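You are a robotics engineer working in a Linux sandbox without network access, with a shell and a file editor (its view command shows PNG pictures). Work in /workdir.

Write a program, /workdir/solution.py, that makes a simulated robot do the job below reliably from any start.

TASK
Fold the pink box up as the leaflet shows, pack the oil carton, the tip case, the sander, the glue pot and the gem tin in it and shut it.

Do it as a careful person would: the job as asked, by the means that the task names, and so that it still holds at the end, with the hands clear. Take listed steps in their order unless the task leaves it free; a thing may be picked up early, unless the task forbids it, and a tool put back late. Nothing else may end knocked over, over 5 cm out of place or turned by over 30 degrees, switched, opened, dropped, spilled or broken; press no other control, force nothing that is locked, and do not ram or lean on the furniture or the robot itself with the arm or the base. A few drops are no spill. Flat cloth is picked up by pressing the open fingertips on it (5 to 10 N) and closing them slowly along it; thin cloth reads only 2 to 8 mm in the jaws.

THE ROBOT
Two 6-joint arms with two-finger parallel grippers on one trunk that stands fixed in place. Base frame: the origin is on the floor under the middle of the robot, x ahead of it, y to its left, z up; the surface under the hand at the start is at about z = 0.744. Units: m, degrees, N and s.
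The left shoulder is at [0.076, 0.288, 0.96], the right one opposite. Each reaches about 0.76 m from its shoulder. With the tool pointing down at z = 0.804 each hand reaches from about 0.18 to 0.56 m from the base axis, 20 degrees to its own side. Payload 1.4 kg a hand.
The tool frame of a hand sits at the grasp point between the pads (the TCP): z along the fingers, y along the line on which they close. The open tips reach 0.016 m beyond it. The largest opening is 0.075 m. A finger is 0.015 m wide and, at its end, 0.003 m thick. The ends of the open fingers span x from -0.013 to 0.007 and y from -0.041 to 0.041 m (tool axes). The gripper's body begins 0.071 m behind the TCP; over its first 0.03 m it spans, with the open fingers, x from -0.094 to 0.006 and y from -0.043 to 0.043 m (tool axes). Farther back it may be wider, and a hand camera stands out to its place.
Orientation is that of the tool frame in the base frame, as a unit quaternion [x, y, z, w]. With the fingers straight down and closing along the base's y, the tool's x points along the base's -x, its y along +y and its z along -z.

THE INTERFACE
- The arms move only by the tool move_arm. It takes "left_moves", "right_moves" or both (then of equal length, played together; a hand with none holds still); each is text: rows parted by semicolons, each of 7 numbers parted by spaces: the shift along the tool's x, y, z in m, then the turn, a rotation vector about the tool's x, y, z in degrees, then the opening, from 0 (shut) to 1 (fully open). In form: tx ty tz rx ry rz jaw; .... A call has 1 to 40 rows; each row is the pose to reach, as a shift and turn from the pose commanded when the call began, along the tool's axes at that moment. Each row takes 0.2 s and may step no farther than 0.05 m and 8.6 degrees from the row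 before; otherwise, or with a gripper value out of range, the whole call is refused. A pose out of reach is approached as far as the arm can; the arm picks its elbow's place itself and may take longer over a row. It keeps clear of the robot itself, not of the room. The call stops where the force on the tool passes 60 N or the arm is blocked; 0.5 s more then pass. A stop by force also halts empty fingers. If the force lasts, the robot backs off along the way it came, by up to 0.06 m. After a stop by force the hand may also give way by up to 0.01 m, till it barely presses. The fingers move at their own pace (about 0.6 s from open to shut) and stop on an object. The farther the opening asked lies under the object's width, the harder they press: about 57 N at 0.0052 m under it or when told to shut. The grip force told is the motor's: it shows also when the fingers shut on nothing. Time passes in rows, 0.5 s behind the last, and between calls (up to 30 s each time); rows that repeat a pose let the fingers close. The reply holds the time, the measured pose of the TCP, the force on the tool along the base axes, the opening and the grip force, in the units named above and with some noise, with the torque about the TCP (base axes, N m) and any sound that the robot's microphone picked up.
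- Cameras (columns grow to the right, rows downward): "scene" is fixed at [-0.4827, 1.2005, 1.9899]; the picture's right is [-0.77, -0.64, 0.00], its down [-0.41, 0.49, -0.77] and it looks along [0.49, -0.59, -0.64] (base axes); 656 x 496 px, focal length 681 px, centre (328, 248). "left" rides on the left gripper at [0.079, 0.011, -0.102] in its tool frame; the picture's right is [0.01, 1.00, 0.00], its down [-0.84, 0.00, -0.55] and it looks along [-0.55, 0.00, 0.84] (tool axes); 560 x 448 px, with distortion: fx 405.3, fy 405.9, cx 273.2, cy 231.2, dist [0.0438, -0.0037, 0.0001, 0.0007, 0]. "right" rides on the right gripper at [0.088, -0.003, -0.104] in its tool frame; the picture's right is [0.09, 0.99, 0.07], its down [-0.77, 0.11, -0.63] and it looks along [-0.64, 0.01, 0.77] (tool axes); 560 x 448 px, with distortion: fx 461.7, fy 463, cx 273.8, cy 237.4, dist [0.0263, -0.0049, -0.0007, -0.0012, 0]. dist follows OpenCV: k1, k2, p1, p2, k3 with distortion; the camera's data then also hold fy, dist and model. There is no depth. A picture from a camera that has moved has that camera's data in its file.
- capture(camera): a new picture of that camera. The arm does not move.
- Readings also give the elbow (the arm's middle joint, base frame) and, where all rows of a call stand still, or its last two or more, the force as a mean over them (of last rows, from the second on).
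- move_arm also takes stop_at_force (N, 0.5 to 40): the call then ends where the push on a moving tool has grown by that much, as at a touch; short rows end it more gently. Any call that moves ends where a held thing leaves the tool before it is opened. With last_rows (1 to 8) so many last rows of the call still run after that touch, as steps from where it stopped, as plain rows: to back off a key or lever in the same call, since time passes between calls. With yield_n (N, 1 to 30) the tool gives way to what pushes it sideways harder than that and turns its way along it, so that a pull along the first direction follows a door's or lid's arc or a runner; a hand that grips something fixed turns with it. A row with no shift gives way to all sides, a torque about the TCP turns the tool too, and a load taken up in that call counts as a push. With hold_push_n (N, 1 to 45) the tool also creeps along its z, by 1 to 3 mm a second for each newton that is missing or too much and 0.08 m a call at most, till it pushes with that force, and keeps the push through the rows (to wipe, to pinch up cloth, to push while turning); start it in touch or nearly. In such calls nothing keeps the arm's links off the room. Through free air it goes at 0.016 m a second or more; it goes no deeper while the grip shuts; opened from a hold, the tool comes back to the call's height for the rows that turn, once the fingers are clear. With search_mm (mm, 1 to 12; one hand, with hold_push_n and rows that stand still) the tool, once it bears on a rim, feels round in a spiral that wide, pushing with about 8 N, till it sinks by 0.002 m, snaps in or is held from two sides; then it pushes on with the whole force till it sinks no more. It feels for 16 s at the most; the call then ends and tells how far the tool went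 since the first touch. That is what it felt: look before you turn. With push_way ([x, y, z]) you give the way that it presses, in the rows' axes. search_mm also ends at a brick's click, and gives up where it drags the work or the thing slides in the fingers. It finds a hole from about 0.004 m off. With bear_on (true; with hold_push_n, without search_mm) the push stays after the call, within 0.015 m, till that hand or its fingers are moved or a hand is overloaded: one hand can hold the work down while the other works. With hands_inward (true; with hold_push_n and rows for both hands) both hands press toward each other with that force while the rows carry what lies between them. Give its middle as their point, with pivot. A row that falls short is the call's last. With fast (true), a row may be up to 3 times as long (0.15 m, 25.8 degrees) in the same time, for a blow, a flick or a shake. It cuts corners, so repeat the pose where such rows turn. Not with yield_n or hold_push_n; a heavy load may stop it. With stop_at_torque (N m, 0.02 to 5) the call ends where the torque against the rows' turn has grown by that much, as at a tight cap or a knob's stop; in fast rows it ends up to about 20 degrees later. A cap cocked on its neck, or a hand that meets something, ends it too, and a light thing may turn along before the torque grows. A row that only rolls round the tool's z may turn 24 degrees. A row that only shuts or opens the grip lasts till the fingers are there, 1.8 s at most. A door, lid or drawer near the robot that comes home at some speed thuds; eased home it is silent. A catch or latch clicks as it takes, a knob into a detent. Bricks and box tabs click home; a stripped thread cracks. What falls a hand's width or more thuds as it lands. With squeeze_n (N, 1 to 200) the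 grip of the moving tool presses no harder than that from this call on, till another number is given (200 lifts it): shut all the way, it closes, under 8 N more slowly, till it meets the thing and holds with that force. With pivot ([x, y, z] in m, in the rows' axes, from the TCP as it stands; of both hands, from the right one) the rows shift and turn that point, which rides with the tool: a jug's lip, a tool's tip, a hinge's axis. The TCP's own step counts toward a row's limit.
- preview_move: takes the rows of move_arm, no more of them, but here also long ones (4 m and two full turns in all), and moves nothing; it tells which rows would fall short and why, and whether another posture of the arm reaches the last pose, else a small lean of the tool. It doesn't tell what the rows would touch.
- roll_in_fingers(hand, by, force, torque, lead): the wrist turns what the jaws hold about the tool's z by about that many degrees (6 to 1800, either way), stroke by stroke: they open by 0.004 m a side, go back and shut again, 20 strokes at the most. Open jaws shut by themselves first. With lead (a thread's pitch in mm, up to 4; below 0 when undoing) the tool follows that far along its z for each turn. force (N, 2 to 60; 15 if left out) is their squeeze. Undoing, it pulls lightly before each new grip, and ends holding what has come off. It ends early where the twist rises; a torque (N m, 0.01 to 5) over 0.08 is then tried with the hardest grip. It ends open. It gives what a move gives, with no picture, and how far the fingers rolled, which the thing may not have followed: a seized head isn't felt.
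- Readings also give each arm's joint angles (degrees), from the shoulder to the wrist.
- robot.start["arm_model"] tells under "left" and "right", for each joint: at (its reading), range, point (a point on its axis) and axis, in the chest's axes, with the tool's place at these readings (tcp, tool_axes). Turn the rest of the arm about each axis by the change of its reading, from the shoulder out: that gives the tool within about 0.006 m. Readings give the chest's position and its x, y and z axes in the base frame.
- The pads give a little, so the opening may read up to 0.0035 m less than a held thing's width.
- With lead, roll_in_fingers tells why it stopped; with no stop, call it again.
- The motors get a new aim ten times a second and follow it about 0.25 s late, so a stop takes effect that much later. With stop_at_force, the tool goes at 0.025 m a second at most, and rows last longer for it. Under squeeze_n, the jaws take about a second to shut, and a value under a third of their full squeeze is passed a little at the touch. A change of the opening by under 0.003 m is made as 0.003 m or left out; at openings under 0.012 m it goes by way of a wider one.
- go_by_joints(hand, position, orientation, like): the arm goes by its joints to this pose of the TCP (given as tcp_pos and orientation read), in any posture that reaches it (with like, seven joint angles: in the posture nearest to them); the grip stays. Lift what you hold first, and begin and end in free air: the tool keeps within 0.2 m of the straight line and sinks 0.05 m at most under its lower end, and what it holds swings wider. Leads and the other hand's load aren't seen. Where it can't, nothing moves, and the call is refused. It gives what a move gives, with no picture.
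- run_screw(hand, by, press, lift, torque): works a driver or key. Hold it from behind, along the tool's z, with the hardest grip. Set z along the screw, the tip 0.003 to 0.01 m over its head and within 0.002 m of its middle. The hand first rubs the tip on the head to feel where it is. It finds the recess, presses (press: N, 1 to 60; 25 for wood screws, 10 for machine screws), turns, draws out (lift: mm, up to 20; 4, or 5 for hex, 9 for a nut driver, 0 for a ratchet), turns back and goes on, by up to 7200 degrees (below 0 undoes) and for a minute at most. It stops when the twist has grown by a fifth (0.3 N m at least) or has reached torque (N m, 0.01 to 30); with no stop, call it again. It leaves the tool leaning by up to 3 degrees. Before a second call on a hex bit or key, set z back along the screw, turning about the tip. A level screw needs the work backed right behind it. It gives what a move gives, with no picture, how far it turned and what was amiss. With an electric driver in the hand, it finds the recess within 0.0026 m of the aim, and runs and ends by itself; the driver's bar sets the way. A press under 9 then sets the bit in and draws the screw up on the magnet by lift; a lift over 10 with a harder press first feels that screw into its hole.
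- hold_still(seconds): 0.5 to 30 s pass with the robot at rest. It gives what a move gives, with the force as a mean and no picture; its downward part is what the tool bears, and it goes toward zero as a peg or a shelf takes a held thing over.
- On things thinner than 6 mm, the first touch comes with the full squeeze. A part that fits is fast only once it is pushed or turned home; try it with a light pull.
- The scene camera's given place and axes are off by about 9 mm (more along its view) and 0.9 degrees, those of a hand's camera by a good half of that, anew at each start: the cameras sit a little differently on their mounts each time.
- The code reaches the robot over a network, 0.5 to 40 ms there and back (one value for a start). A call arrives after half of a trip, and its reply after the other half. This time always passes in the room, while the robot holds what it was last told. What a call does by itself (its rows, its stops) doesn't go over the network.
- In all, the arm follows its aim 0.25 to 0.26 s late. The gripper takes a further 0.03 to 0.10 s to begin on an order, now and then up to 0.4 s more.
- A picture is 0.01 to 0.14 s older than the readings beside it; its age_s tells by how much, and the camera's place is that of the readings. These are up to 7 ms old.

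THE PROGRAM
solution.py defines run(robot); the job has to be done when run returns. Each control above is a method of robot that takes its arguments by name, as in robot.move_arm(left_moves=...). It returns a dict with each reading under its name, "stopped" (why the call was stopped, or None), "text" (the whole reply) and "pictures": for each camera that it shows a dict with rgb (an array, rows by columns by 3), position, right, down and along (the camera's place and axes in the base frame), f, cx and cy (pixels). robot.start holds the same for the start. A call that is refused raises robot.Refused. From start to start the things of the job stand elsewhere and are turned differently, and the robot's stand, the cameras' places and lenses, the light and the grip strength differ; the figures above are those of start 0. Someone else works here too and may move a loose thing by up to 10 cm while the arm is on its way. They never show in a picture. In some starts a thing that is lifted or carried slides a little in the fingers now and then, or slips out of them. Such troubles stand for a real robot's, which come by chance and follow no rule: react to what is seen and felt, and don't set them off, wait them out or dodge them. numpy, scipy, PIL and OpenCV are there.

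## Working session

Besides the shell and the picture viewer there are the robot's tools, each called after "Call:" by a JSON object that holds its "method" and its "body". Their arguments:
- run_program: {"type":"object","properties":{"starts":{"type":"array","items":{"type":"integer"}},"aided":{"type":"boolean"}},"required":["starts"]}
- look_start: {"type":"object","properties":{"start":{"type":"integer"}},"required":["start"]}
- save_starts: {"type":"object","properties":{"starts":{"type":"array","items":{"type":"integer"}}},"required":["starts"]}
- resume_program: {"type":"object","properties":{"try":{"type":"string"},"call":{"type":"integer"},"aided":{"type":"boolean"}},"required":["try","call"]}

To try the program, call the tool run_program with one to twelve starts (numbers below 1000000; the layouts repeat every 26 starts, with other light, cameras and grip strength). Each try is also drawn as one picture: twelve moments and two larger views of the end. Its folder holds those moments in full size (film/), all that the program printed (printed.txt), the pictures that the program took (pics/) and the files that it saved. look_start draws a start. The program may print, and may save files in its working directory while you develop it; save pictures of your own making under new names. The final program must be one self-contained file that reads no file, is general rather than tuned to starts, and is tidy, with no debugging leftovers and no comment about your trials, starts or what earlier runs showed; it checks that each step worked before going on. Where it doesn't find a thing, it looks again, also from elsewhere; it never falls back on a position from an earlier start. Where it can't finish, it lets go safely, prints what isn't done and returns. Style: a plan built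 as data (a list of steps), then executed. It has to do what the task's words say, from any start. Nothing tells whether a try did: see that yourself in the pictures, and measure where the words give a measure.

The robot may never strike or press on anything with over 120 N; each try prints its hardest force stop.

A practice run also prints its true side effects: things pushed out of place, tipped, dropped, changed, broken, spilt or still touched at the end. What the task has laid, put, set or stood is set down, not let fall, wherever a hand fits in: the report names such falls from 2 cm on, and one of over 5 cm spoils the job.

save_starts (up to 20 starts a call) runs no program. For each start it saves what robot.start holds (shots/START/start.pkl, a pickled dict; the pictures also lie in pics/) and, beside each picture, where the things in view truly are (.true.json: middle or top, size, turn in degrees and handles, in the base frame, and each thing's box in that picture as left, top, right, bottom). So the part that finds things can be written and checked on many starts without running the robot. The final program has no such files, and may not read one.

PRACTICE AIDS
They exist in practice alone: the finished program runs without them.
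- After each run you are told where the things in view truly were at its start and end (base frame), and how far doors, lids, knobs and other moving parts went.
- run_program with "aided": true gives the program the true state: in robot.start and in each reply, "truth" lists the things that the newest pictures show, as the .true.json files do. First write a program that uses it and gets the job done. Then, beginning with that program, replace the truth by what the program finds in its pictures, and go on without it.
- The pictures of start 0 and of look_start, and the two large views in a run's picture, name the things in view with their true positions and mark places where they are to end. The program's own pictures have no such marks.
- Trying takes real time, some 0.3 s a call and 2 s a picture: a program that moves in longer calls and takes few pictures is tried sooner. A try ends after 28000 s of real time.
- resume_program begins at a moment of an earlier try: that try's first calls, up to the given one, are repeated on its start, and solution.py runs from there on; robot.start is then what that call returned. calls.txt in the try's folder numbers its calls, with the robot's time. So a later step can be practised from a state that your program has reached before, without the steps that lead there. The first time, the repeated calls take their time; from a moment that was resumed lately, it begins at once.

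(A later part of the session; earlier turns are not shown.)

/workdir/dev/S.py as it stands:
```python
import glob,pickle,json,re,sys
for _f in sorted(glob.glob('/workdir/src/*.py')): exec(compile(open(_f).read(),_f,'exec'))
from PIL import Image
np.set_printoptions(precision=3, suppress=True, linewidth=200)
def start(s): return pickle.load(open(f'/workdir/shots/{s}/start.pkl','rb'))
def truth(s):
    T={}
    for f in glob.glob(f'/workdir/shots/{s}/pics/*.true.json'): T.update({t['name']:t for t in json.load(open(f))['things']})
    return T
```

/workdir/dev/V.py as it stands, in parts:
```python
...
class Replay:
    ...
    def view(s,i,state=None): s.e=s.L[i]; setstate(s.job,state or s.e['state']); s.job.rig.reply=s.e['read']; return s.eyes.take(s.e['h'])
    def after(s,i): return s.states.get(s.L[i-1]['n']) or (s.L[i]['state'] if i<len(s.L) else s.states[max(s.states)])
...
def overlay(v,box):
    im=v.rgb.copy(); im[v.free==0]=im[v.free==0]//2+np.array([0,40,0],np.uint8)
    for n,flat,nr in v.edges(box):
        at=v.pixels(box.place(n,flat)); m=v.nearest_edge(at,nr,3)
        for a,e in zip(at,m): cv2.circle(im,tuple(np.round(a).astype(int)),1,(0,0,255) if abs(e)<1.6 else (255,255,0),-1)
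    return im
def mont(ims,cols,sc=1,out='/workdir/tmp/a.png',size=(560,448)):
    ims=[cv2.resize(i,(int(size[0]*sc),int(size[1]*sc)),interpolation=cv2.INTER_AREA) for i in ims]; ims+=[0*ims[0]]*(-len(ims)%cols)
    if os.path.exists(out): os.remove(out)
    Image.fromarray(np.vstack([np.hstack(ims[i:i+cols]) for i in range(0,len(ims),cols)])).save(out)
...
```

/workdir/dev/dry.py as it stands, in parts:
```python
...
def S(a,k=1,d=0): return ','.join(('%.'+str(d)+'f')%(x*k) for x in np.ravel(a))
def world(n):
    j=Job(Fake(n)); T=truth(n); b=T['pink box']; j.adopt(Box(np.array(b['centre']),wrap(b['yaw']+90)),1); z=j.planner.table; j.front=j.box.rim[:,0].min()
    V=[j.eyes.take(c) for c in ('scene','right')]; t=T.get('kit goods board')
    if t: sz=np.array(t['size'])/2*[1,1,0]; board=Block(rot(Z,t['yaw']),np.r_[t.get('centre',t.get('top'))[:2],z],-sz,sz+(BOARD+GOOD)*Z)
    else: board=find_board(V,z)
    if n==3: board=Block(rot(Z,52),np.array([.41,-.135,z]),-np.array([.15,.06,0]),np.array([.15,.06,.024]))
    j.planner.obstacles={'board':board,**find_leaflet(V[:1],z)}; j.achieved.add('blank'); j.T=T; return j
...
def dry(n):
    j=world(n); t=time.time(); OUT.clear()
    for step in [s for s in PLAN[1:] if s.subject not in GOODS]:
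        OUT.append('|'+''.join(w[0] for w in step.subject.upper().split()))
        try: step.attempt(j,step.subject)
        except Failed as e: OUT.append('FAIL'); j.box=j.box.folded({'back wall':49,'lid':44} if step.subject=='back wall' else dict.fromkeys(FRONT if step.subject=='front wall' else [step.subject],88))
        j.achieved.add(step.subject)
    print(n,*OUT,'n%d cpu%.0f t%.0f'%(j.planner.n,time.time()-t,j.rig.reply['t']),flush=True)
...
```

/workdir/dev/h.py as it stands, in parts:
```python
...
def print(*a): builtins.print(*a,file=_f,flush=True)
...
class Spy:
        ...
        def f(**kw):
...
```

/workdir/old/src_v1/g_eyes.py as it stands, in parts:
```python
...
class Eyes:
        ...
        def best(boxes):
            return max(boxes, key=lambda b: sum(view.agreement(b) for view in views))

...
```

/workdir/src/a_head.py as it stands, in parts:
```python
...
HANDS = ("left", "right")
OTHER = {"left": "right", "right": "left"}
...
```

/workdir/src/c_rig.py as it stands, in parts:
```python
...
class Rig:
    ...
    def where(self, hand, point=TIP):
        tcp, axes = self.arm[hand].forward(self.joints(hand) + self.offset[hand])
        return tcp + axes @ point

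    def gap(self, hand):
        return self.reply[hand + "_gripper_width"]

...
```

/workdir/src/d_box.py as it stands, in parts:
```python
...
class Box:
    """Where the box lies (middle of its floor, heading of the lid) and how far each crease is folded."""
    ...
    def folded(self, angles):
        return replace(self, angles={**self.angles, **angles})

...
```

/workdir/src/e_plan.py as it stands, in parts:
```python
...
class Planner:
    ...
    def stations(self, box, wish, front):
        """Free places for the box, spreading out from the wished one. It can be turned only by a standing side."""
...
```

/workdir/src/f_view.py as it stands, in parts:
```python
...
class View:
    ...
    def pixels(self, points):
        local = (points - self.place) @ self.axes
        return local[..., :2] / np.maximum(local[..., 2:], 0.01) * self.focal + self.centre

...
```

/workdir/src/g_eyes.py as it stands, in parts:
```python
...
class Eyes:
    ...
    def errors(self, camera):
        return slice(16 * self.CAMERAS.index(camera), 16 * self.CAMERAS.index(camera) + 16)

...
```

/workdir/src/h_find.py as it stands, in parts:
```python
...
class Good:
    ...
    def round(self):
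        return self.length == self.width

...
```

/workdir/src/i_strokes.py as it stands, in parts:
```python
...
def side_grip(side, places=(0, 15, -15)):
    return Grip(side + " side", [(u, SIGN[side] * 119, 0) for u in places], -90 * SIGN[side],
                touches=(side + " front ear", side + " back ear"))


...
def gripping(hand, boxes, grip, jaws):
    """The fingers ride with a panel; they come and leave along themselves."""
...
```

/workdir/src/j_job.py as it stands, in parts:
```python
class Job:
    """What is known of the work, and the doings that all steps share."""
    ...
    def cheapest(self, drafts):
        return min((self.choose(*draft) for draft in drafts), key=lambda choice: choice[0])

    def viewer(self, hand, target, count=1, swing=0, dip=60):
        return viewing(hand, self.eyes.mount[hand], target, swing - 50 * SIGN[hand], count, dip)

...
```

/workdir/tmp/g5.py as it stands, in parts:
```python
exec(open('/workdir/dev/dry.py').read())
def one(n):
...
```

View /workdir/tmp/a.png

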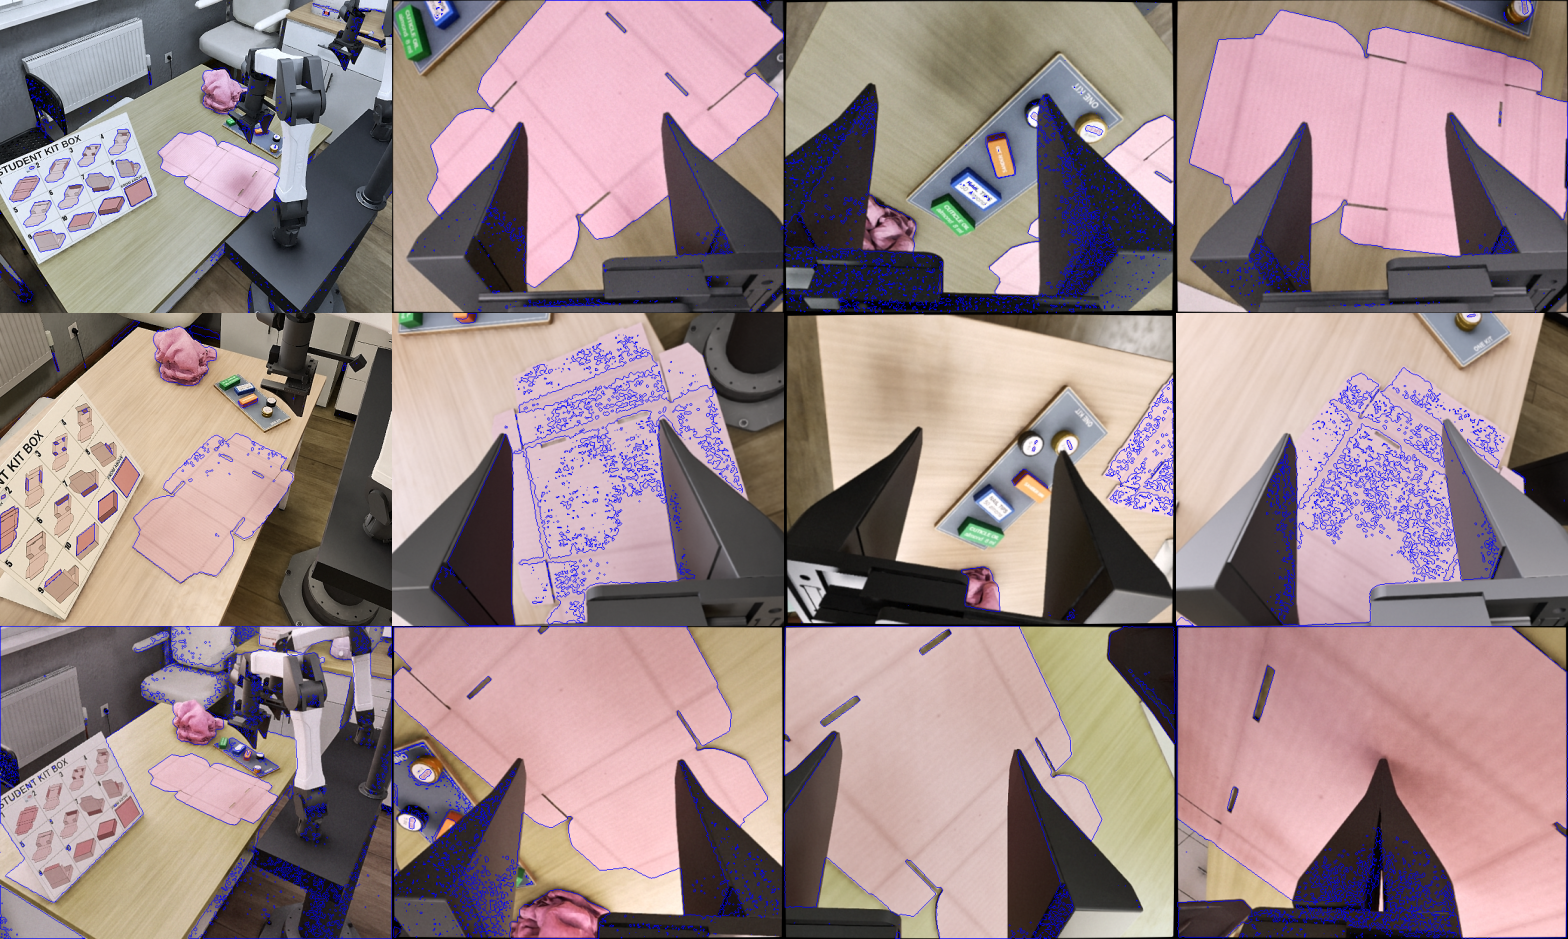

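```bash
cd /workdir; cat dev/dry.py
```

```text
"""kinematic dry run: python3 dev/dry.py START.. ; perfect robot and eyes"""
import os,sys; os.environ['OMP_NUM_THREADS']=os.environ['OPENBLAS_NUM_THREADS']='1'
exec(open('/workdir/dev/S.py').read()); import time
class Fake:
    class Refused(Exception): pass
    def __init__(s,n): s.start=start(n); s.r={k:v for k,v in s.start.items()}; s.r.update(stopped=None,text='click')
    def move_arm(s,**kw):
        s.r=dict(s.r)
        for h in HANDS:
            rows=kw[h+'_moves'].split(';'); v=np.array(rows[-1].split(),float); R=Rotation.from_quat(s.r[h+'_orientation'])
            s.r[h+'_tcp_pos']=s.r[h+'_tcp_pos']+R.apply(v[:3]); s.r[h+'_orientation']=(R*Rotation.from_rotvec(np.radians(v[3:6]))).as_quat(); s.r[h+'_gripper_width']=max(v[6]*.075,.0034)
        s.r['t']+=.2*len(rows)+.5; return s.r
    def hold_still(s,seconds): s.r['t']+=seconds; return s.r
    def preview_move(s,**kw): return {'text':''}
    def capture(s,camera): return s.start
def S(a,k=1,d=0): return ','.join(('%.'+str(d)+'f')%(x*k) for x in np.ravel(a))
def world(n):
    j=Job(Fake(n)); T=truth(n); b=T['pink box']; j.adopt(Box(np.array(b['centre']),wrap(b['yaw']+90)),1); z=j.planner.table; j.front=j.box.rim[:,0].min()
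    V=[j.eyes.take(c) for c in ('scene','right')]; t=T.get('kit goods board')
    if t: sz=np.array(t['size'])/2*[1,1,0]; board=Block(rot(Z,t['yaw']),np.r_[t.get('centre',t.get('top'))[:2],z],-sz,sz+(BOARD+GOOD)*Z)
    else: board=find_board(V,z)
    if n==3: board=Block(rot(Z,52),np.array([.41,-.135,z]),-np.array([.15,.06,0]),np.array([.15,.06,.024]))
    j.planner.obstacles={'board':board,**find_leaflet(V[:1],z)}; j.achieved.add('blank'); j.T=T; return j
def look(j,*names):
    for k in names:
        if k.endswith('side') and j.box.angles[k]<20: j.box=j.box.folded({k:40})
Job.look=look; Job.glance=look
OUT=[]; _e=Job.engage; _s=Job.shift; _r=Planner.ranking; _st=Job.stand
def ranking(p,*a):
    p.n=getattr(p,'n',0)+1; p.c=9
    for r in _r(p,*a): p.c=r[0]; yield r
def engage(j,c): OUT.append('%s%.1f'%(list(c[2] or '-')[0][0],c[0])); return _e(j,c)
def shift(j,g): OUT.append('[%s,%.0f'%(S(g.origin[:2],100),g.turn)); _s(j,g); OUT[-1]+=']'
Planner.ranking,Job.engage,Job.shift=ranking,engage,shift
def why(j,boxes,strokes):
    c,ways=next(j.planner.ranking(boxes,strokes)); B={}; P=j.planner; print('cost %.2f'%c)
    for s in strokes:
        h=s.hand; arm=j.rig.arm[h]; out=[]; B[h]=[]
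        for a,box in zip(ways[h],boxes):
            q,room=arm.inverse(*a.pose); bl=arm.balls(q,a.jaw); B[h].append(bl); cl=P.clearance(bl,box,s.touches); J=np.minimum(q-arm.limits[:,0],arm.limits[:,1]-q)
            out.append((room,J.argmin()+1 if abs(J.min()-room)<1e-6 else 0,cl.min()*1000,cl.argmin(),1000*min((k.distance(bl)-Arm.RADII).min() for k in P.BODY)))
        o=np.array(out); i,k,m=o[:,0].argmin(),o[:,2].argmin(),o[:,4].argmin()
        print('   ',h,'z',S(ways[h][1].axes[:,2],1,1),'x',S(ways[h][1].axes[:,0],1,1),'room %.0f J%d @%d'%(o[i,0],o[i,1],i),'clear %.0f ball%d @%d'%(o[k,2],o[k,3],k),'body %.0f @%d'%(o[m,4],m))
    if len(B)>1: g=P.gap(*map(np.array,B.values())); print('    gap %.0f @%d'%(g.min()*1000,g.argmin()))
    return ways
def dry(n):
    j=world(n); t=time.time(); OUT.clear()
    for step in [s for s in PLAN[1:] if s.subject not in GOODS]:
        OUT.append('|'+''.join(w[0] for w in step.subject.upper().split()))
        try: step.attempt(j,step.subject)
        except Failed as e: OUT.append('FAIL'); j.box=j.box.folded({'back wall':49,'lid':44} if step.subject=='back wall' else dict.fromkeys(FRONT if step.subject=='front wall' else [step.subject],88))
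        j.achieved.add(step.subject)
    print(n,*OUT,'n%d cpu%.0f t%.0f'%(j.planner.n,time.time()-t,j.rig.reply['t']),flush=True)
if __name__=='__main__' and sys.argv[0].endswith('dry.py'):
    import multiprocessing as mp; mp.Pool(2).map(dry,list(map(int,sys.argv[1:])),1)
```

```bash
cd /workdir; cat > tmp/i2.py <<'E'
exec(open('/workdir/dev/dry.py').read())
class Got(Exception): pass
def grab(j,f,*a):
    def st(j,draft,s): raise Got(draft)
    Job.stand=st
    try: f(j,*a)
    except Got as g: return g.args[0]
def cost(j,d,box): return j.cheapest(d(box,h) for h in HANDS)[0]
def one(n):
    j=world(n); b=j.box; o=[]
    for side in HANDS:
        d=grab(j,catch_side,side); o.append(cost(j,d,b)); o.append(cost(j,d,b.folded({OTHER[side]+' side':40}))); o.append(cost(j,d,b.folded({OTHER[side]+' side':85})))
        o.append(cost(j,grab(j,sweep_side,side+' side'),b.folded({side+' side':40})))
    return '%d (%s,%.0f) L %s R %s'%(n,S(b.origin[:2],100),b.turn,S(o[:4],1,1),S(o[4:],1,1))
if 'i2' in sys.argv[0]:
    import multiprocessing as mp; print('\n'.join(mp.Pool(2).map(one,range(26),1)).replace('inf','-'))
E
time python3 tmp/i2.py
```

```text
0 (39,14,-5) L 0.1,0.1,0.1,0.1 R 0.0,0.0,0.5,0.0
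1 (33,21,7) L 0.1,0.1,0.1,0.1 R 0.0,0.0,1.1,0.0
2 (45,20,8) L 0.1,0.1,0.1,0.1 R 0.5,0.5,0.5,0.1
3 (43,18,-8) L 0.1,0.1,0.1,0.1 R 0.1,0.1,3.2,0.1
4 (39,18,-11) L 0.3,0.3,0.3,0.2 R 5.1,5.1,-,5.1
5 (46,11,6) L 0.0,0.0,0.1,0.1 R 0.1,0.1,3.8,0.0
6 (40,12,-15) L 0.0,0.0,0.1,0.1 R 0.0,0.0,0.5,0.0
7 (39,12,-4) L 0.0,0.0,0.1,0.1 R 3.8,3.8,4.6,5.1
8 (39,23,11) L 0.1,0.1,0.1,0.1 R 5.3,5.3,5.9,5.1
9 (44,11,-3) L 0.1,0.1,0.1,0.1 R 5.1,5.1,5.3,5.1
10 (38,15,11) L 0.0,0.0,0.0,0.0 R 0.0,0.0,0.8,0.0
11 (40,17,6) L 0.0,0.0,0.1,0.0 R 5.1,5.1,-,5.1
12 (45,8,-5) L 0.1,0.1,0.1,0.1 R 0.0,0.0,0.2,0.0
13 (44,23,78) L 0.5,0.5,0.5,2.0 R -,-,-,-
14 (34,4,20) L 0.1,0.1,0.1,0.2 R 0.0,0.0,0.1,0.0
15 (41,5,-2) L 0.0,0.0,0.1,0.1 R 0.0,0.0,0.5,0.0
16 (44,25,-10) L 0.1,0.1,0.1,0.2 R 0.3,0.3,2.5,0.1
17 (42,5,-42) L -,-,-,- R 0.1,0.1,1.2,0.1
18 (42,25,-10) L 0.1,0.1,0.1,0.1 R 0.3,0.3,0.9,0.0
19 (43,23,-7) L -,-,-,0.7 R 0.1,0.1,2.9,0.0
20 (44,9,83) L 0.4,0.4,0.8,0.7 R -,-,-,-
21 (35,13,-12) L 0.1,0.1,0.1,0.1 R 0.0,0.0,0.5,0.0
22 (48,22,0) L 0.1,0.1,0.1,0.1 R -,-,-,5.1
23 (38,20,0) L 0.1,0.1,0.1,0.1 R 0.2,0.4,1.8,0.1
24 (48,11,78) L 0.1,0.1,0.1,0.2 R -,-,-,-
25 (38,11,-20) L 0.1,0.1,0.1,0.1 R 0.1,0.1,0.3,0.1
real	1m42.285s
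user	2m57.249s
sys	0m15.585s
```

```bash
cd /workdir; cat > tmp/i3.py <<'E'
exec(open('/workdir/tmp/i2.py').read())
def one(n):
    j=world(n); side='right' if n in (17,19) else 'left'; o=[]
    Box.standing=property(lambda s:[side])
    for ang in (25,40,55,85):
        b=j.box=world(n).box.folded({side+' side':ang}); d=grab(j,catch_side,OTHER[side]); best=(9,None)
        for k,g in enumerate(j.planner.stations(b,(.37,.07,0),j.front)):
            c=cost(j,d,g)
            if c<best[0]: best=(c,g)
            if best[0]<.6+.1*k: break
        c,g=best
        if not g: o.append('%d: none'%ang); continue
        path=j.planner.path(b,g,j.front)[0]; boxes=[path[0]]*2+path+[path[-1]]*2
        m=j.cheapest((boxes,[gripping(h,boxes,side_grip(side),[.45]*2+[0]*9+[.45]*2),j.viewer(OTHER[h],b.origin,13)]) for h in HANDS)[0]
        o.append('%d: (%s,%.0f) c%.1f m%.1f'%(ang,S(g.origin[:2],100),g.turn,c,m))
    return '%d '%n+' | '.join(o)
import multiprocessing as mp; print('\n'.join(mp.Pool(2).map(one,(4,7,8,9,11,13,17,19,20,22,24),1)).replace('inf','-'))
E
time python3 tmp/i3.py
```

```text
4 25: (42,20,-10) c0.7 m3.7 | 40: (42,20,-10) c0.6 m0.3 | 55: (42,20,-10) c0.7 m0.2 | 85: (42,24,-40) c0.6 m0.1
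7 25: (36,14,-10) c0.0 m1.4 | 40: (36,14,-10) c0.0 m0.1 | 55: (36,14,-10) c0.0 m0.1 | 85: (36,14,-10) c0.2 m0.0
8 25: (36,28,10) c0.4 m1.6 | 40: (36,28,10) c0.4 m0.1 | 55: (36,28,10) c0.4 m0.1 | 85: (36,28,10) c0.5 m0.1
9 25: (36,16,0) c0.2 m1.3 | 40: (36,16,0) c0.2 m0.1 | 55: (36,16,0) c0.2 m0.1 | 85: (42,16,-10) c0.2 m0.1
11 25: (42,20,0) c0.1 m1.4 | 40: (42,20,0) c0.1 m0.1 | 55: (42,20,0) c0.1 m0.1 | 85: (36,26,-20) c0.5 m0.0
13 25: (36,16,0) c0.1 m- | 40: (36,16,0) c0.1 m- | 55: (36,16,0) c0.1 m1.6 | 85: (34,22,-30) c0.5 m0.2
17 25: (36,8,0) c0.1 m- | 40: (36,8,0) c0.1 m2.3 | 55: (36,6,0) c0.1 m0.1 | 85: (36,6,0) c0.1 m0.1
19 25: (36,24,0) c0.0 m3.9 | 40: (38,24,-10) c0.3 m2.0 | 55: (36,22,0) c0.0 m0.6 | 85: (36,20,0) c0.1 m0.4
20 25: (38,8,-10) c0.0 m- | 40: (38,8,-10) c0.0 m- | 55: (38,8,-10) c0.0 m5.4 | 85: (38,8,-10) c0.3 m0.1
22 25: (38,24,0) c0.1 m2.1 | 40: (38,24,0) c0.1 m0.1 | 55: (38,24,0) c0.3 m0.1 | 85: (44,24,10) c0.6 m0.0
24 25: (38,8,0) c0.0 m- | 40: (38,8,0) c0.0 m- | 55: (38,8,0) c0.0 m0.2 | 85: (38,8,0) c0.3 m0.0
real	1m23.419s
user	2m22.726s
sys	0m14.708s
```

```bash
cd /workdir; cat > tmp/i1.py <<'E'
exec(open('/workdir/dev/V.py').read())
ims=[]
for run,ns in (('116_start35',(25,37)),('116_start42',(67,))):
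    R=Replay(run)
    for n in ns:
        V=[R.view(i,R.after(n)) for i in range(n-3,n)]; ims+=[overlay(v,R.job.box) for v in V[:2]]
        for v,im in zip(V[:2],ims[-2:]):
            for h in HANDS:
                for s in (1,-1): cv2.circle(im,tuple(v.pixels(R.job.rig.where(h,np.array([.0055,s*(R.job.rig.gap(h)/2+.002),.016]))).round().astype(int)),3,(255,0,0),-1)
    e=R.eyes
    for c in HANDS: k=e.known[e.errors(c)]; print(run,c,S(np.degrees(k[:6]),1,1),'|',S(k[6:9],1000,1),'|',S(np.degrees(k[9:12]),1,1),'|',S(k[12:15],1000,1),'%.1f'%k[15],e.level[c])
mont(ims,3,0.95)
E
python3 tmp/i1.py
```

```text
116_start35 left -1.0,-0.6,1.4,-0.7,0.1,0.4 | 5.7,2.6,-8.3 | -0.7,-0.1,0.2 | 3.6,7.3,-0.1 0.2 0.032748833
116_start35 right -1.7,-1.2,1.6,-1.5,0.3,-3.9 | -2.7,6.2,-3.7 | 0.3,0.1,0.3 | -2.6,-9.0,5.0 0.1 -0.00014826283
116_start42 left -1.2,-0.5,0.9,1.9,-0.6,1.2 | 5.7,6.3,-5.3 | -0.0,0.5,-0.1 | 8.2,-0.4,2.4 0.6 0.04034836
116_start42 right 0.9,-0.9,0.7,-3.3,1.1,1.5 | 3.4,4.3,-6.5 | 0.8,-0.1,-0.0 | -7.9,2.1,0.3 0.7 0.045926377
```

View /workdir/tmp/a.png

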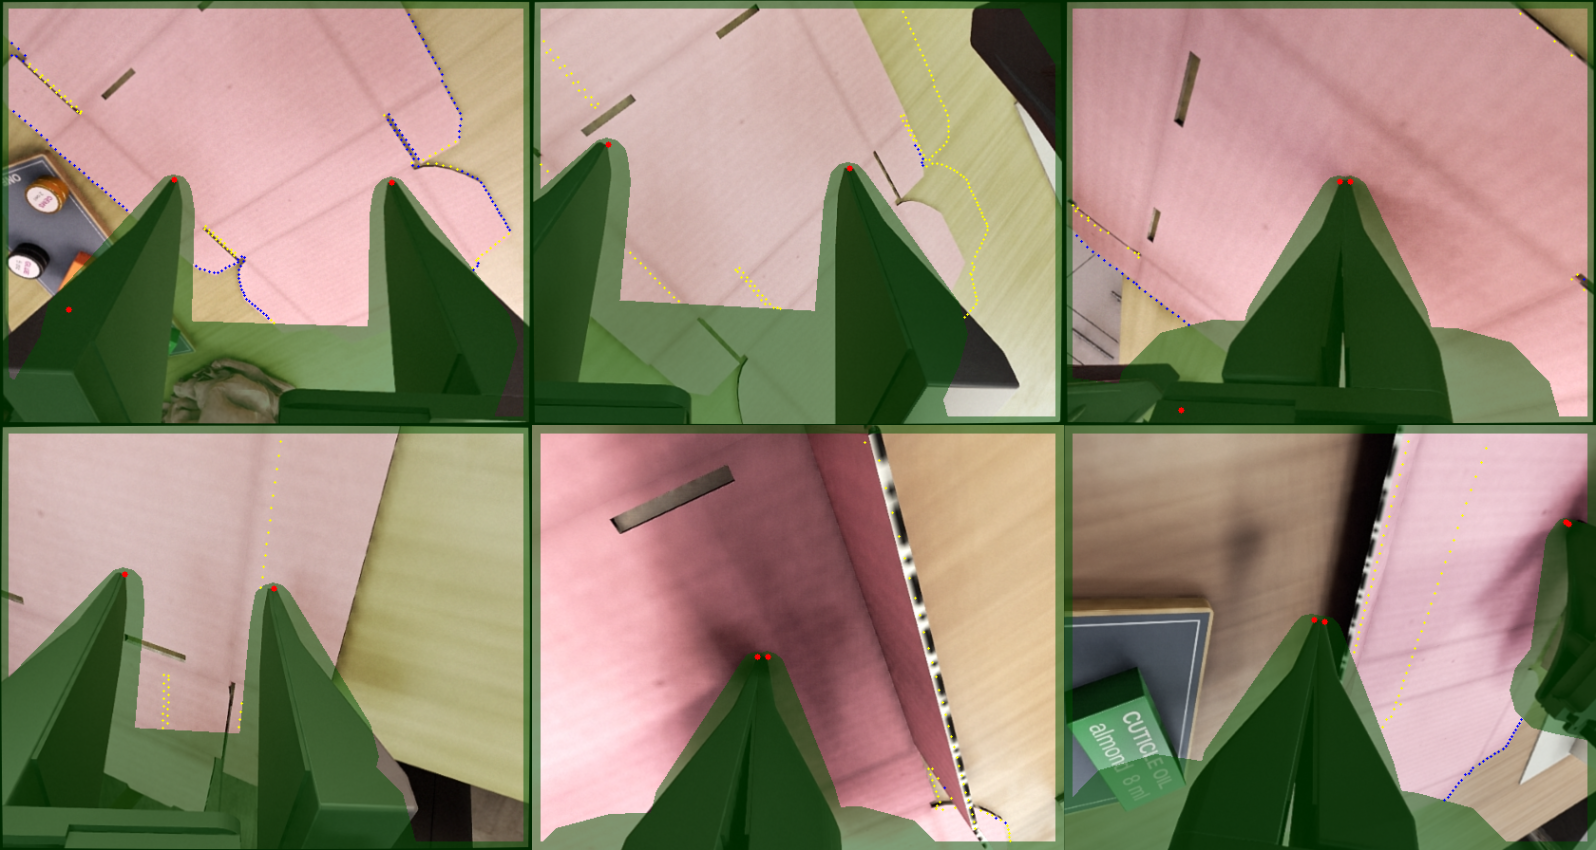

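```bash
cd /workdir && wc -l src/* && cat src/k_fold*
```

```text
    66 src/a_head.py
   109 src/b_arm.py
   206 src/c_rig.py
   140 src/d_box.py
   148 src/e_plan.py
   107 src/f_view.py
   175 src/g_eyes.py
   171 src/h_find.py
   221 src/i_strokes.py
   135 src/j_job.py
   308 src/k_fold.py
   151 src/l_pack.py
    83 src/m_shut.py
    46 src/z_run.py
  2066 total


MIDDLE = [(u, v, 0) for u in (-40, 0, 40) for v in (-60, -30, 0, 30, 60)]  # places to pin the floor


def survey(job, _):
    """Find the blank and what stands around it, and learn the cameras' errors from its outline."""
    eyes, planner = job.eyes, job.planner
    views = [eyes.take("scene")]
    planner.obstacles |= find_leaflet(views, TABLE) or {}
    for swing, x in ((-20, 0.42), (-60, 0.5)):
        views += job.pictures([(x, 0.15, TABLE), (x, -0.2, TABLE)], swing, 65)
    blank = find_blank(views, TABLE)
    if not blank:
        raise Failed("no blank in sight")
    job.box = blank
    for shots in (((0, 60), (35, 75), (-35, 75)), ((45, 50), (-45, 50))):
        close = [view for shot in shots for view in job.pictures([job.box.origin] * 2, *shot)]
        if not job.adopt(*eyes.fit(close, job.box, reaches=(40, 30, 20, 12, 8, 5, 3, 3))):
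            raise Failed("the blank's outline is unclear")
        eyes.learn_levels(close, job.box)
        views += close
    for hand in HANDS:
        eyes.see_fingertips(hand, [view for view in views if view.camera == hand])
    job.look()
    for view in views:
        eyes.seat(view, eyes.known[eyes.errors(view.camera)])
        eyes.tint(view)
    board, leaflet = find_board(views, planner.table), find_leaflet(views[::3][:3], planner.table)
    if not board or not leaflet:
        raise Failed("board or leaflet not in sight")
    planner.obstacles = {"board": board, **leaflet, **find_towel(views, job.box)}
    job.front = job.box.rim[:, 0].min()
    return True


def catch_side(job, side):
    """Catch a flat side's edge with a fingertip and prise it up. Each stroke lets the next get deeper under it."""
    def rows(tilt, push):
        return [Row((-58, 50), tilt, 45), Row((-58, 13), tilt, 45), Row((-58, 0), tilt, 45, (0, -3.5)),
                Row((-50, 0), tilt, 45, (1, -0.7)), Row((-46, 0), tilt, 45, (2.5, -0.7)),
                Row((-46, 0), tilt, 45, (5, -2)), Row((-46, 0), tilt, 45, (push, -4)),
                *(Row((-46, rise), tilt, 45, (push, 0)) for rise in (11, 18, 25, 32)),
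                Row((-39, 24), tilt, 45), Row((-68, 34), 25, 45)]

    def draft(box, hand):
        stroke = across(hand, box, name, rows(8, 16) + rows(22, 15), (), (-20, -10, 0, 10, 20))
        hold = pinning(OTHER[hand], box, len(stroke.aims), 26, np.outer((-60, -40, -20, 10), PANELS[name].way))
        hold.aims = [replace(pin, force=pin.force - 0.5 * (1 - Z) * aim.force) for pin, aim in zip(hold.aims, stroke.aims)]
        return [box] * len(stroke.aims), [stroke, hold]

    name = side + " side"
    if job.box.angles[name] > 20:
        return True
    with job.holding(draft, (0.37, 0.07, 0)) as (hand, way, hold):
        planned = job.box
        for _ in range(4):
            part = slice(0, 13) if job.box.angles[name] < 2 else slice(13, 26)
            aims = [aim.carried(planned, job.box) for aim in way[part]]
            job.rig.move({hand: aims[:3]}, 0.06)
            level = (job.rig.where(hand) - aims[2].at) * Z
            job.rig.move({hand: [replace(aim, at=aim.at + level) for aim in aims[3:]], OTHER[hand]: hold[part][3:]}, rows=3)
            job.glance(name)
            if job.box.angles[name] > 20:
                break
    job.look(name)
    return job.box.angles[name] > 20


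def catch_early(job, side):
    """The right side is easier to catch while the left lies flat, unless the blank must first be turned."""
    return abs(job.box.turn) > 50 or catch_side(job, side)


def sweep_side(job, name):
    """Push a raised side well past upright and keep it there, so that it springs back to upright."""
    def arc(angle, push=0, radius=36.5):
        place, normal = riding([angle], [radius], 4)
        return Row(place, 30, 0, push * normal)

    def draft(box, hand):
        rows = [Row((-66, 60), 30), Row((-62, 6), 30), arc(15), *(arc(angle, 5) for angle in (45, 70, 90, 110, 130)),
                arc(148, 15), *(arc(angle, 0, 38.5) for angle in (135, 110, 90, 70)), Row((-25, 90), 30)]
        boxes = [box.folded({name: angle}) for angle in [box.angles[name]] * 4 + [70, 90, 110, 130, 148, 135, 110, 90, 85, 85]]
        return boxes, [across(hand, box, name, rows, (), range(-30, 31, 10)),
                       pinning(OTHER[hand], box, len(rows), 20, np.outer((10, -20, -50), PANELS[name].way))]

    with job.holding(draft, (0.37, 0.07, 0)) as (hand, way, _):
        job.rig.move({hand: way[:9]}, 0.06)
        job.rig.wait(8)
        job.rig.move({hand: way[9:]})
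    job.box = job.box.folded({name: 85})


def fold_side(job, name):
    ears = [ear for ear in PANELS if PANELS[ear].parent == name]
    if catch_side(job, name.split()[0]):
        sweep_side(job, name)
        job.box = job.box.folded(dict.fromkeys(ears, -12))
        job.look(name, *ears)
    return job.box.angles[name] > 76


def swung(box, name, angles, leans):
    """States of the box with a tab at these angles, and the lid leaning forward by so much more."""
    return [box.folded({name: angle}).nudged([0, 0, 0, 0.65 * lean, 0.35 * lean], BACK) for angle, lean in zip(angles, leans)]


def roll_tab(job, name, peak, station, leans=(0, 0)):
    """Take a tab by its faces and turn it about its crease; the lid may lean at the peak and at the end."""
    now, rest = job.box.angles[name], 0.58 * peak + 2
    angles = [now] * 2 + [*np.linspace(now, peak, 5), (peak + rest) / 2] + [rest] * 3
    leans = [0, 0, *np.linspace(0, leans[0], 5), np.mean(leans)] + [leans[1]] * 3

    def draft(box, hand):
        boxes = swung(box, name, angles, leans)
        return boxes, [gripping(hand, boxes, tab_grip(name), [0.45] * 2 + [0] * 7 + [0.4] * 2),
                       pinning(OTHER[hand], box, len(boxes), 15, MIDDLE)]

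    with job.holding(draft, station) as (hand, way, _):
        job.rig.move({hand: way[:3]}, rows=4)
        job.expect(hand, 0.001, 0.0035, "the fingers missed the " + name)
        job.rig.move({hand: way[3:7]}, 0.06, 4)
        job.rig.wait(peak / 16)
        job.rig.move({hand: way[7:]}, rows=3)
    job.box = job.box.folded({name: rest})


def crimp_tab(job, name, draft, seconds, station):
    """Pinch a half-folded tab flat on its parent, so that it springs back to square."""
    with job.holding(draft, station) as (hand, way, _):
        job.rig.move({hand: way[:3]}, 0.06)
        job.rig.move({hand: way[3:-5]}, 0.06, 2 * seconds)
        job.rig.move({hand: replace(way[-5], jaw=0)}, rows=4 + 5 * seconds)
        both = 0.0033 < job.rig.gap(hand) < 0.007
        job.rig.move({hand: way[-4:]}, rows=2)
    job.box = job.box.folded({name: 90} if both else {})
    job.look(*[name] * (not both))
    return both


def fold_ear(job, name):
    rows = [(12, 14, 0, 0), (12, 14, 0, 0), (0, 12, 1, 0), (0, 6, 1.5, 0), (0, 4, 1.8, 0),
            (0, 0, 0.8, 0), (0, 2, 0, 0), (0, 3, 0, 0), (5, 12, 0, 0), (5, 12, 0, 0)]

    def draft(box, hand):
        now = min(box.angles[name], 80)
        boxes = [box.folded({name: angle, PANELS[name].parent: side}) for angle, side in zip(
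            (now, now, (now + 95) / 2, 95, 125, 150, 140, 110, 80, 80), [85] * 6 + [92] * 4)]
        return boxes, [crimping(hand, boxes, tab_grip(name), rows), pinning(OTHER[hand], box, len(rows), 15, MIDDLE)]

    if job.box.angles[name] < 28:
        roll_tab(job, name, 70, (0.42, 0.07, 10))
        job.look()
    return crimp_tab(job, name, draft, 2, (0.41, 0.07, 5))


def fold_wing(job, name):
    """The lid is floppy: the finger behind it leans it on the other hand, so that it can't slip away."""
    rows = [(12, 10, 0, 36), (12, 10, 0, 36), (-2, 8, 0, 36), (0, 0.1, 0, 36), (0, 0.1, 0.7, 34), (0, 0.1, 1.7, 32),
            (0, 0.1, 3.5, 26), (0, 1, 6, 14), (0, 0, 4, 0), (0, 2, 0, 0), (0, 3, 0, 0), (5, 12, 0, 0), (5, 12, 0, 0)]
    sign = SIGN[name.split()[0]]

    def draft(box, hand):
        now, upright = min(box.angles[name], 80), 90 - sum(box.angles[crease] for crease in BACK)
        boxes = swung(box, name, (now, now, now, now, now / 2 + 43, 86, 103, 125, 150, 140, 110, 94, 94),
                      np.r_[0, 0, 0, np.add([26, 29, 31, 29, 24, 18, 12, 7, 4, 4], upright)])
        return boxes, [crimping(hand, boxes, Grip(name, [(190, sign * 117, 0)], -125 * sign, 35), rows),
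                       propping(OTHER[hand], box.folded(dict.fromkeys(BACK, 45)), boxes[3], len(rows), 18)]

    if job.box.angles[name] < 50:
        roll_tab(job, name, 106, (0.38, 0.08, 5 * sign), (0, 14))
        job.look(*BACK)
    return job.box.angles[name] > 88 or crimp_tab(job, name, draft, 4, (0.36, 0.1, 20 * sign))


def front_draft(rows, box, hand):
    """One hand clamps a side while the other works across the front wall."""
    boxes = [box] * 3 + [box.folded(dict.fromkeys(LOCKED, 90))] * (len(rows) - 3)
    return boxes, [across(hand, box, "front wall", rows, FRONT + FRONT_EARS, range(-45, 46, 15), (-15, 0, 15), (-0.02, 0, 0.02)),
                   clamping(OTHER[hand], boxes, side_grip(OTHER[hand], (10, 0)), 15)]


def raise_front(job):
    """Tip the box by its side to get a fingertip under the front's edge, then sweep that up."""
    def edge(angle, push, depth, tilt):
        return Row(riding([angle], [102.5], 0)[0] + [2 + depth * np.tan(np.radians(tilt)), -depth], tilt, 70, (push, 0))

    rows = [Row((-118, 70), 18, 70), Row((-116, 3), 18, 70), Row((-100, 1), 18, 70, (1, 0)), Row((-95, 1), 18, 70, (3, 0)),
            edge(14, 4, 20, 18), edge(20, 4.5, 20, 18), edge(30, 4.5, 20, 18), edge(45, 3.5, 20, 18), edge(60, 3, 20, 15),
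            edge(75, 2, 20, 15), edge(88, 2, 24, 15), edge(60, 0, 24, 15), edge(35, 0, 15, 15), Row((-100, 100), 15, 70)]
    with job.holding(partial(front_draft, rows), (0.47, 0.08, 0)) as (hand, way, hold):
        job.rig.move({OTHER[hand]: hold[3].shifted(0.05 * Z)}, 0.06)
        job.rig.move({hand: way[:4]}, 0.06, 3)
        job.rig.move({OTHER[hand]: hold[3]}, 0.06)
        job.rig.move({hand: way[4:]}, 0.06, 3)
    job.box = job.box.folded({"front wall": 42})


def lock_front(job):
    """Roll the inner wall over the ears, pinch the double wall and press it home till its tabs click."""
    raised, bent = job.box.angles["front wall"], job.box.angles["wall top"] + job.box.angles["inner wall"]

    def inner(wall, bend, push, off=1.5):
        """The inner finger rides on the inner wall; as that comes level, the outer one drops behind the front wall."""
        wall, bend = max(wall, raised), max(bend, bent)
        place, normal = riding([wall, 0.8 * bend, 0.2 * bend], [48, 6.7, 31], off)
        tilt, gap = (np.interp(bend, (26, 62, 82, 102, 122), values) for values in ((20, 20, 15, 10, 5), (0, 65, 65, 44, 41)))
        level = wall + bend > 165
        return Row(place - [3 * (not level), 0], tilt, gap, push * normal + [2 * level, 0], 1)

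    def rising(wall, push, off=1.5):
        """An inner wall that is already bent would catch on the sides if it were pushed: then push the front wall."""
        place, normal = riding([max(wall, raised)], [38], off)
        return inner(wall, wall / 10, push, off) if bent < 60 else Row(place, 20, 75 if wall < 80 else 46, push * normal)

    def pinch(tilt, gap, place):
        return Row(place, tilt, gap, finger=1)

    first = rising(0, 0, off=22)
    rolling = [replace(first, place=first.place + [-15, 55]), first, rising(0, 1), rising(65, 1.5), rising(77, 2),
               rising(87, 2.5), *(inner(91, bend, 2.5 + (bend - bent) / 30) for bend in range(26, 123, 16) if bend > min(bent, 105) - 10)]
    rows = [*rolling, pinch(0, 0, (8, 27)), pinch(-10, 35, (27, 17)), pinch(-10, 0, (2, 19)), pinch(-1, 0, (3, 21)),
            pinch(0, 75, (30, 27)), pinch(0, 75, (30, 90))]
    rig, clicks = job.rig, job.rig.clicks
    with job.holding(partial(front_draft, rows), (0.47, 0.08, 0)) as (hand, way, _):
        rig.insist(hand, way[:-6])
        rig.move({hand: way[-6:-2]}, 0.06, 8)
    box, other = job.box.folded(dict.fromkeys(LOCKED, 90)), OTHER[hand]
    _, press, _ = job.engage(job.choose([box] * 4, [seating(other, box), staying(hand, way[-3], 4, LOCKED)]))
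    rig.squeeze = 12  # the inner wall must be able to slide down in the pinch
    rig.settle(other, press[1:])
    rig.move({hand: way[-4:-2] * 2}, 0.06, 5)
    if rig.clicks > clicks:
        rig.move({hand: replace(way[-3], jaw=0.3)}, rows=20)
    rig.move({other: press[2::-1]})
    rig.squeeze = 200
    rig.move({hand: way[-2:]}, rows=3)
    return rig.clicks > clicks


def fold_front(job, name):
    def raised():
        return sum(job.box.angles[crease] for crease in FRONT) > 25

    if not raised():
        raise_front(job)
        job.look(*FRONT)
    if raised() and lock_front(job):
        job.achieved.add(name)
        job.box = job.box.folded(dict.fromkeys(LOCKED, 90))
    job.look(*FRONT * (name not in job.achieved))
    return name in job.achieved


def raise_back(job):
    """Lift the tray to get fingertips under a wing, and carry the back wall and the lid up on them."""
    def draft(box, hand):
        lifted = replace(box, origin=box.origin + 0.07 * Z)
        states = [(18, 0), (18, 0), (35, 10), (60, 10), (88, 12), (91, 25), (91, 38), (75, 35), (50, 25), (50, 25)]
        boxes = [box] * 4 + [lifted] * 3 + [box.folded({"back wall": wall, "lid": lid}) for wall, lid in states]
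        hold = clamping(OTHER[hand], boxes, front_grip(OTHER[hand]), 12)
        hold.aims[4:8] = [aim.shifted(0) for aim in hold.aims[4:8]]
        stroke = sweeping(hand, [lifted] * 4 + boxes[4:], hand + " wing", [(u, SIGN[hand] * 100, 0) for u in (230, 200)],
                          [0] * 7 + [1, 2, 4, 2, 2, 4, 3, 0, 0, 0], [0.035] * 6 + [0.03] + [0] * 10)
        for k in (0, 1, 2, 3, 4, -1):
            stroke.aims[k] = backed(stroke.aims[k], 0.07)
        return boxes, [stroke, hold]

    with job.holding(draft, (0.35, 0.1, 0)) as (hand, way, hold):
        job.rig.move({hand: way[4:14], OTHER[hand]: hold[4:14]}, rows=4)
        job.rig.wait(4)
        job.rig.move({hand: way[14:]}, rows=4)
    job.box = job.box.folded({"back wall": 46, "lid": 22})


def crease_lid(job):
    """Take a wing by its edge and bend the lid with it, so that the lid stays upright."""
    def draft(box, hand):
        states = [(55, 40), (55, 65), (52, 88), (50, 48), (50, 48), (50, 48)]
        boxes = [box] * 3 + [box.folded({"back wall": wall, "lid": lid}) for wall, lid in states]
        grip = Grip(hand + " wing", [(u, SIGN[hand] * 105, 0) for u in (215, 235, 195)], -90 * SIGN[hand], touches=("lid",))
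        return boxes, [gripping(hand, boxes, grip, [0.6] * 2 + [0] * 5 + [0.4] * 2),
                       clamping(OTHER[hand], boxes, front_grip(OTHER[hand]), 8)]

    with job.holding(draft, (0.37, 0.1, 0)) as (hand, way, _):
        job.rig.move({hand: way[:3]}, rows=4)
        job.expect(hand, 0.001, 0.0035, "the fingers missed the wing")
        job.rig.move({hand: way[3:6]}, 0.06, 4)
        job.rig.wait(4)
        job.rig.move({hand: way[6:]}, rows=3)
    job.box = job.box.folded({"back wall": 49, "lid": 44})


def fold_back(job, name):
    if job.box.angles[name] < 25:
        raise_back(job)
        job.look(name, "lid")
    if job.box.angles[name] >= 25:
        crease_lid(job)
        job.look(name, "lid")
    return job.box.angles[name] + job.box.angles["lid"] > 78


def fold_flap(job, name):
    roll_tab(job, name, 115, (0.39, 0.1, 5), (-40, 0))
    job.look(*BACK, name)
    return job.box.angles[name] > 45
```

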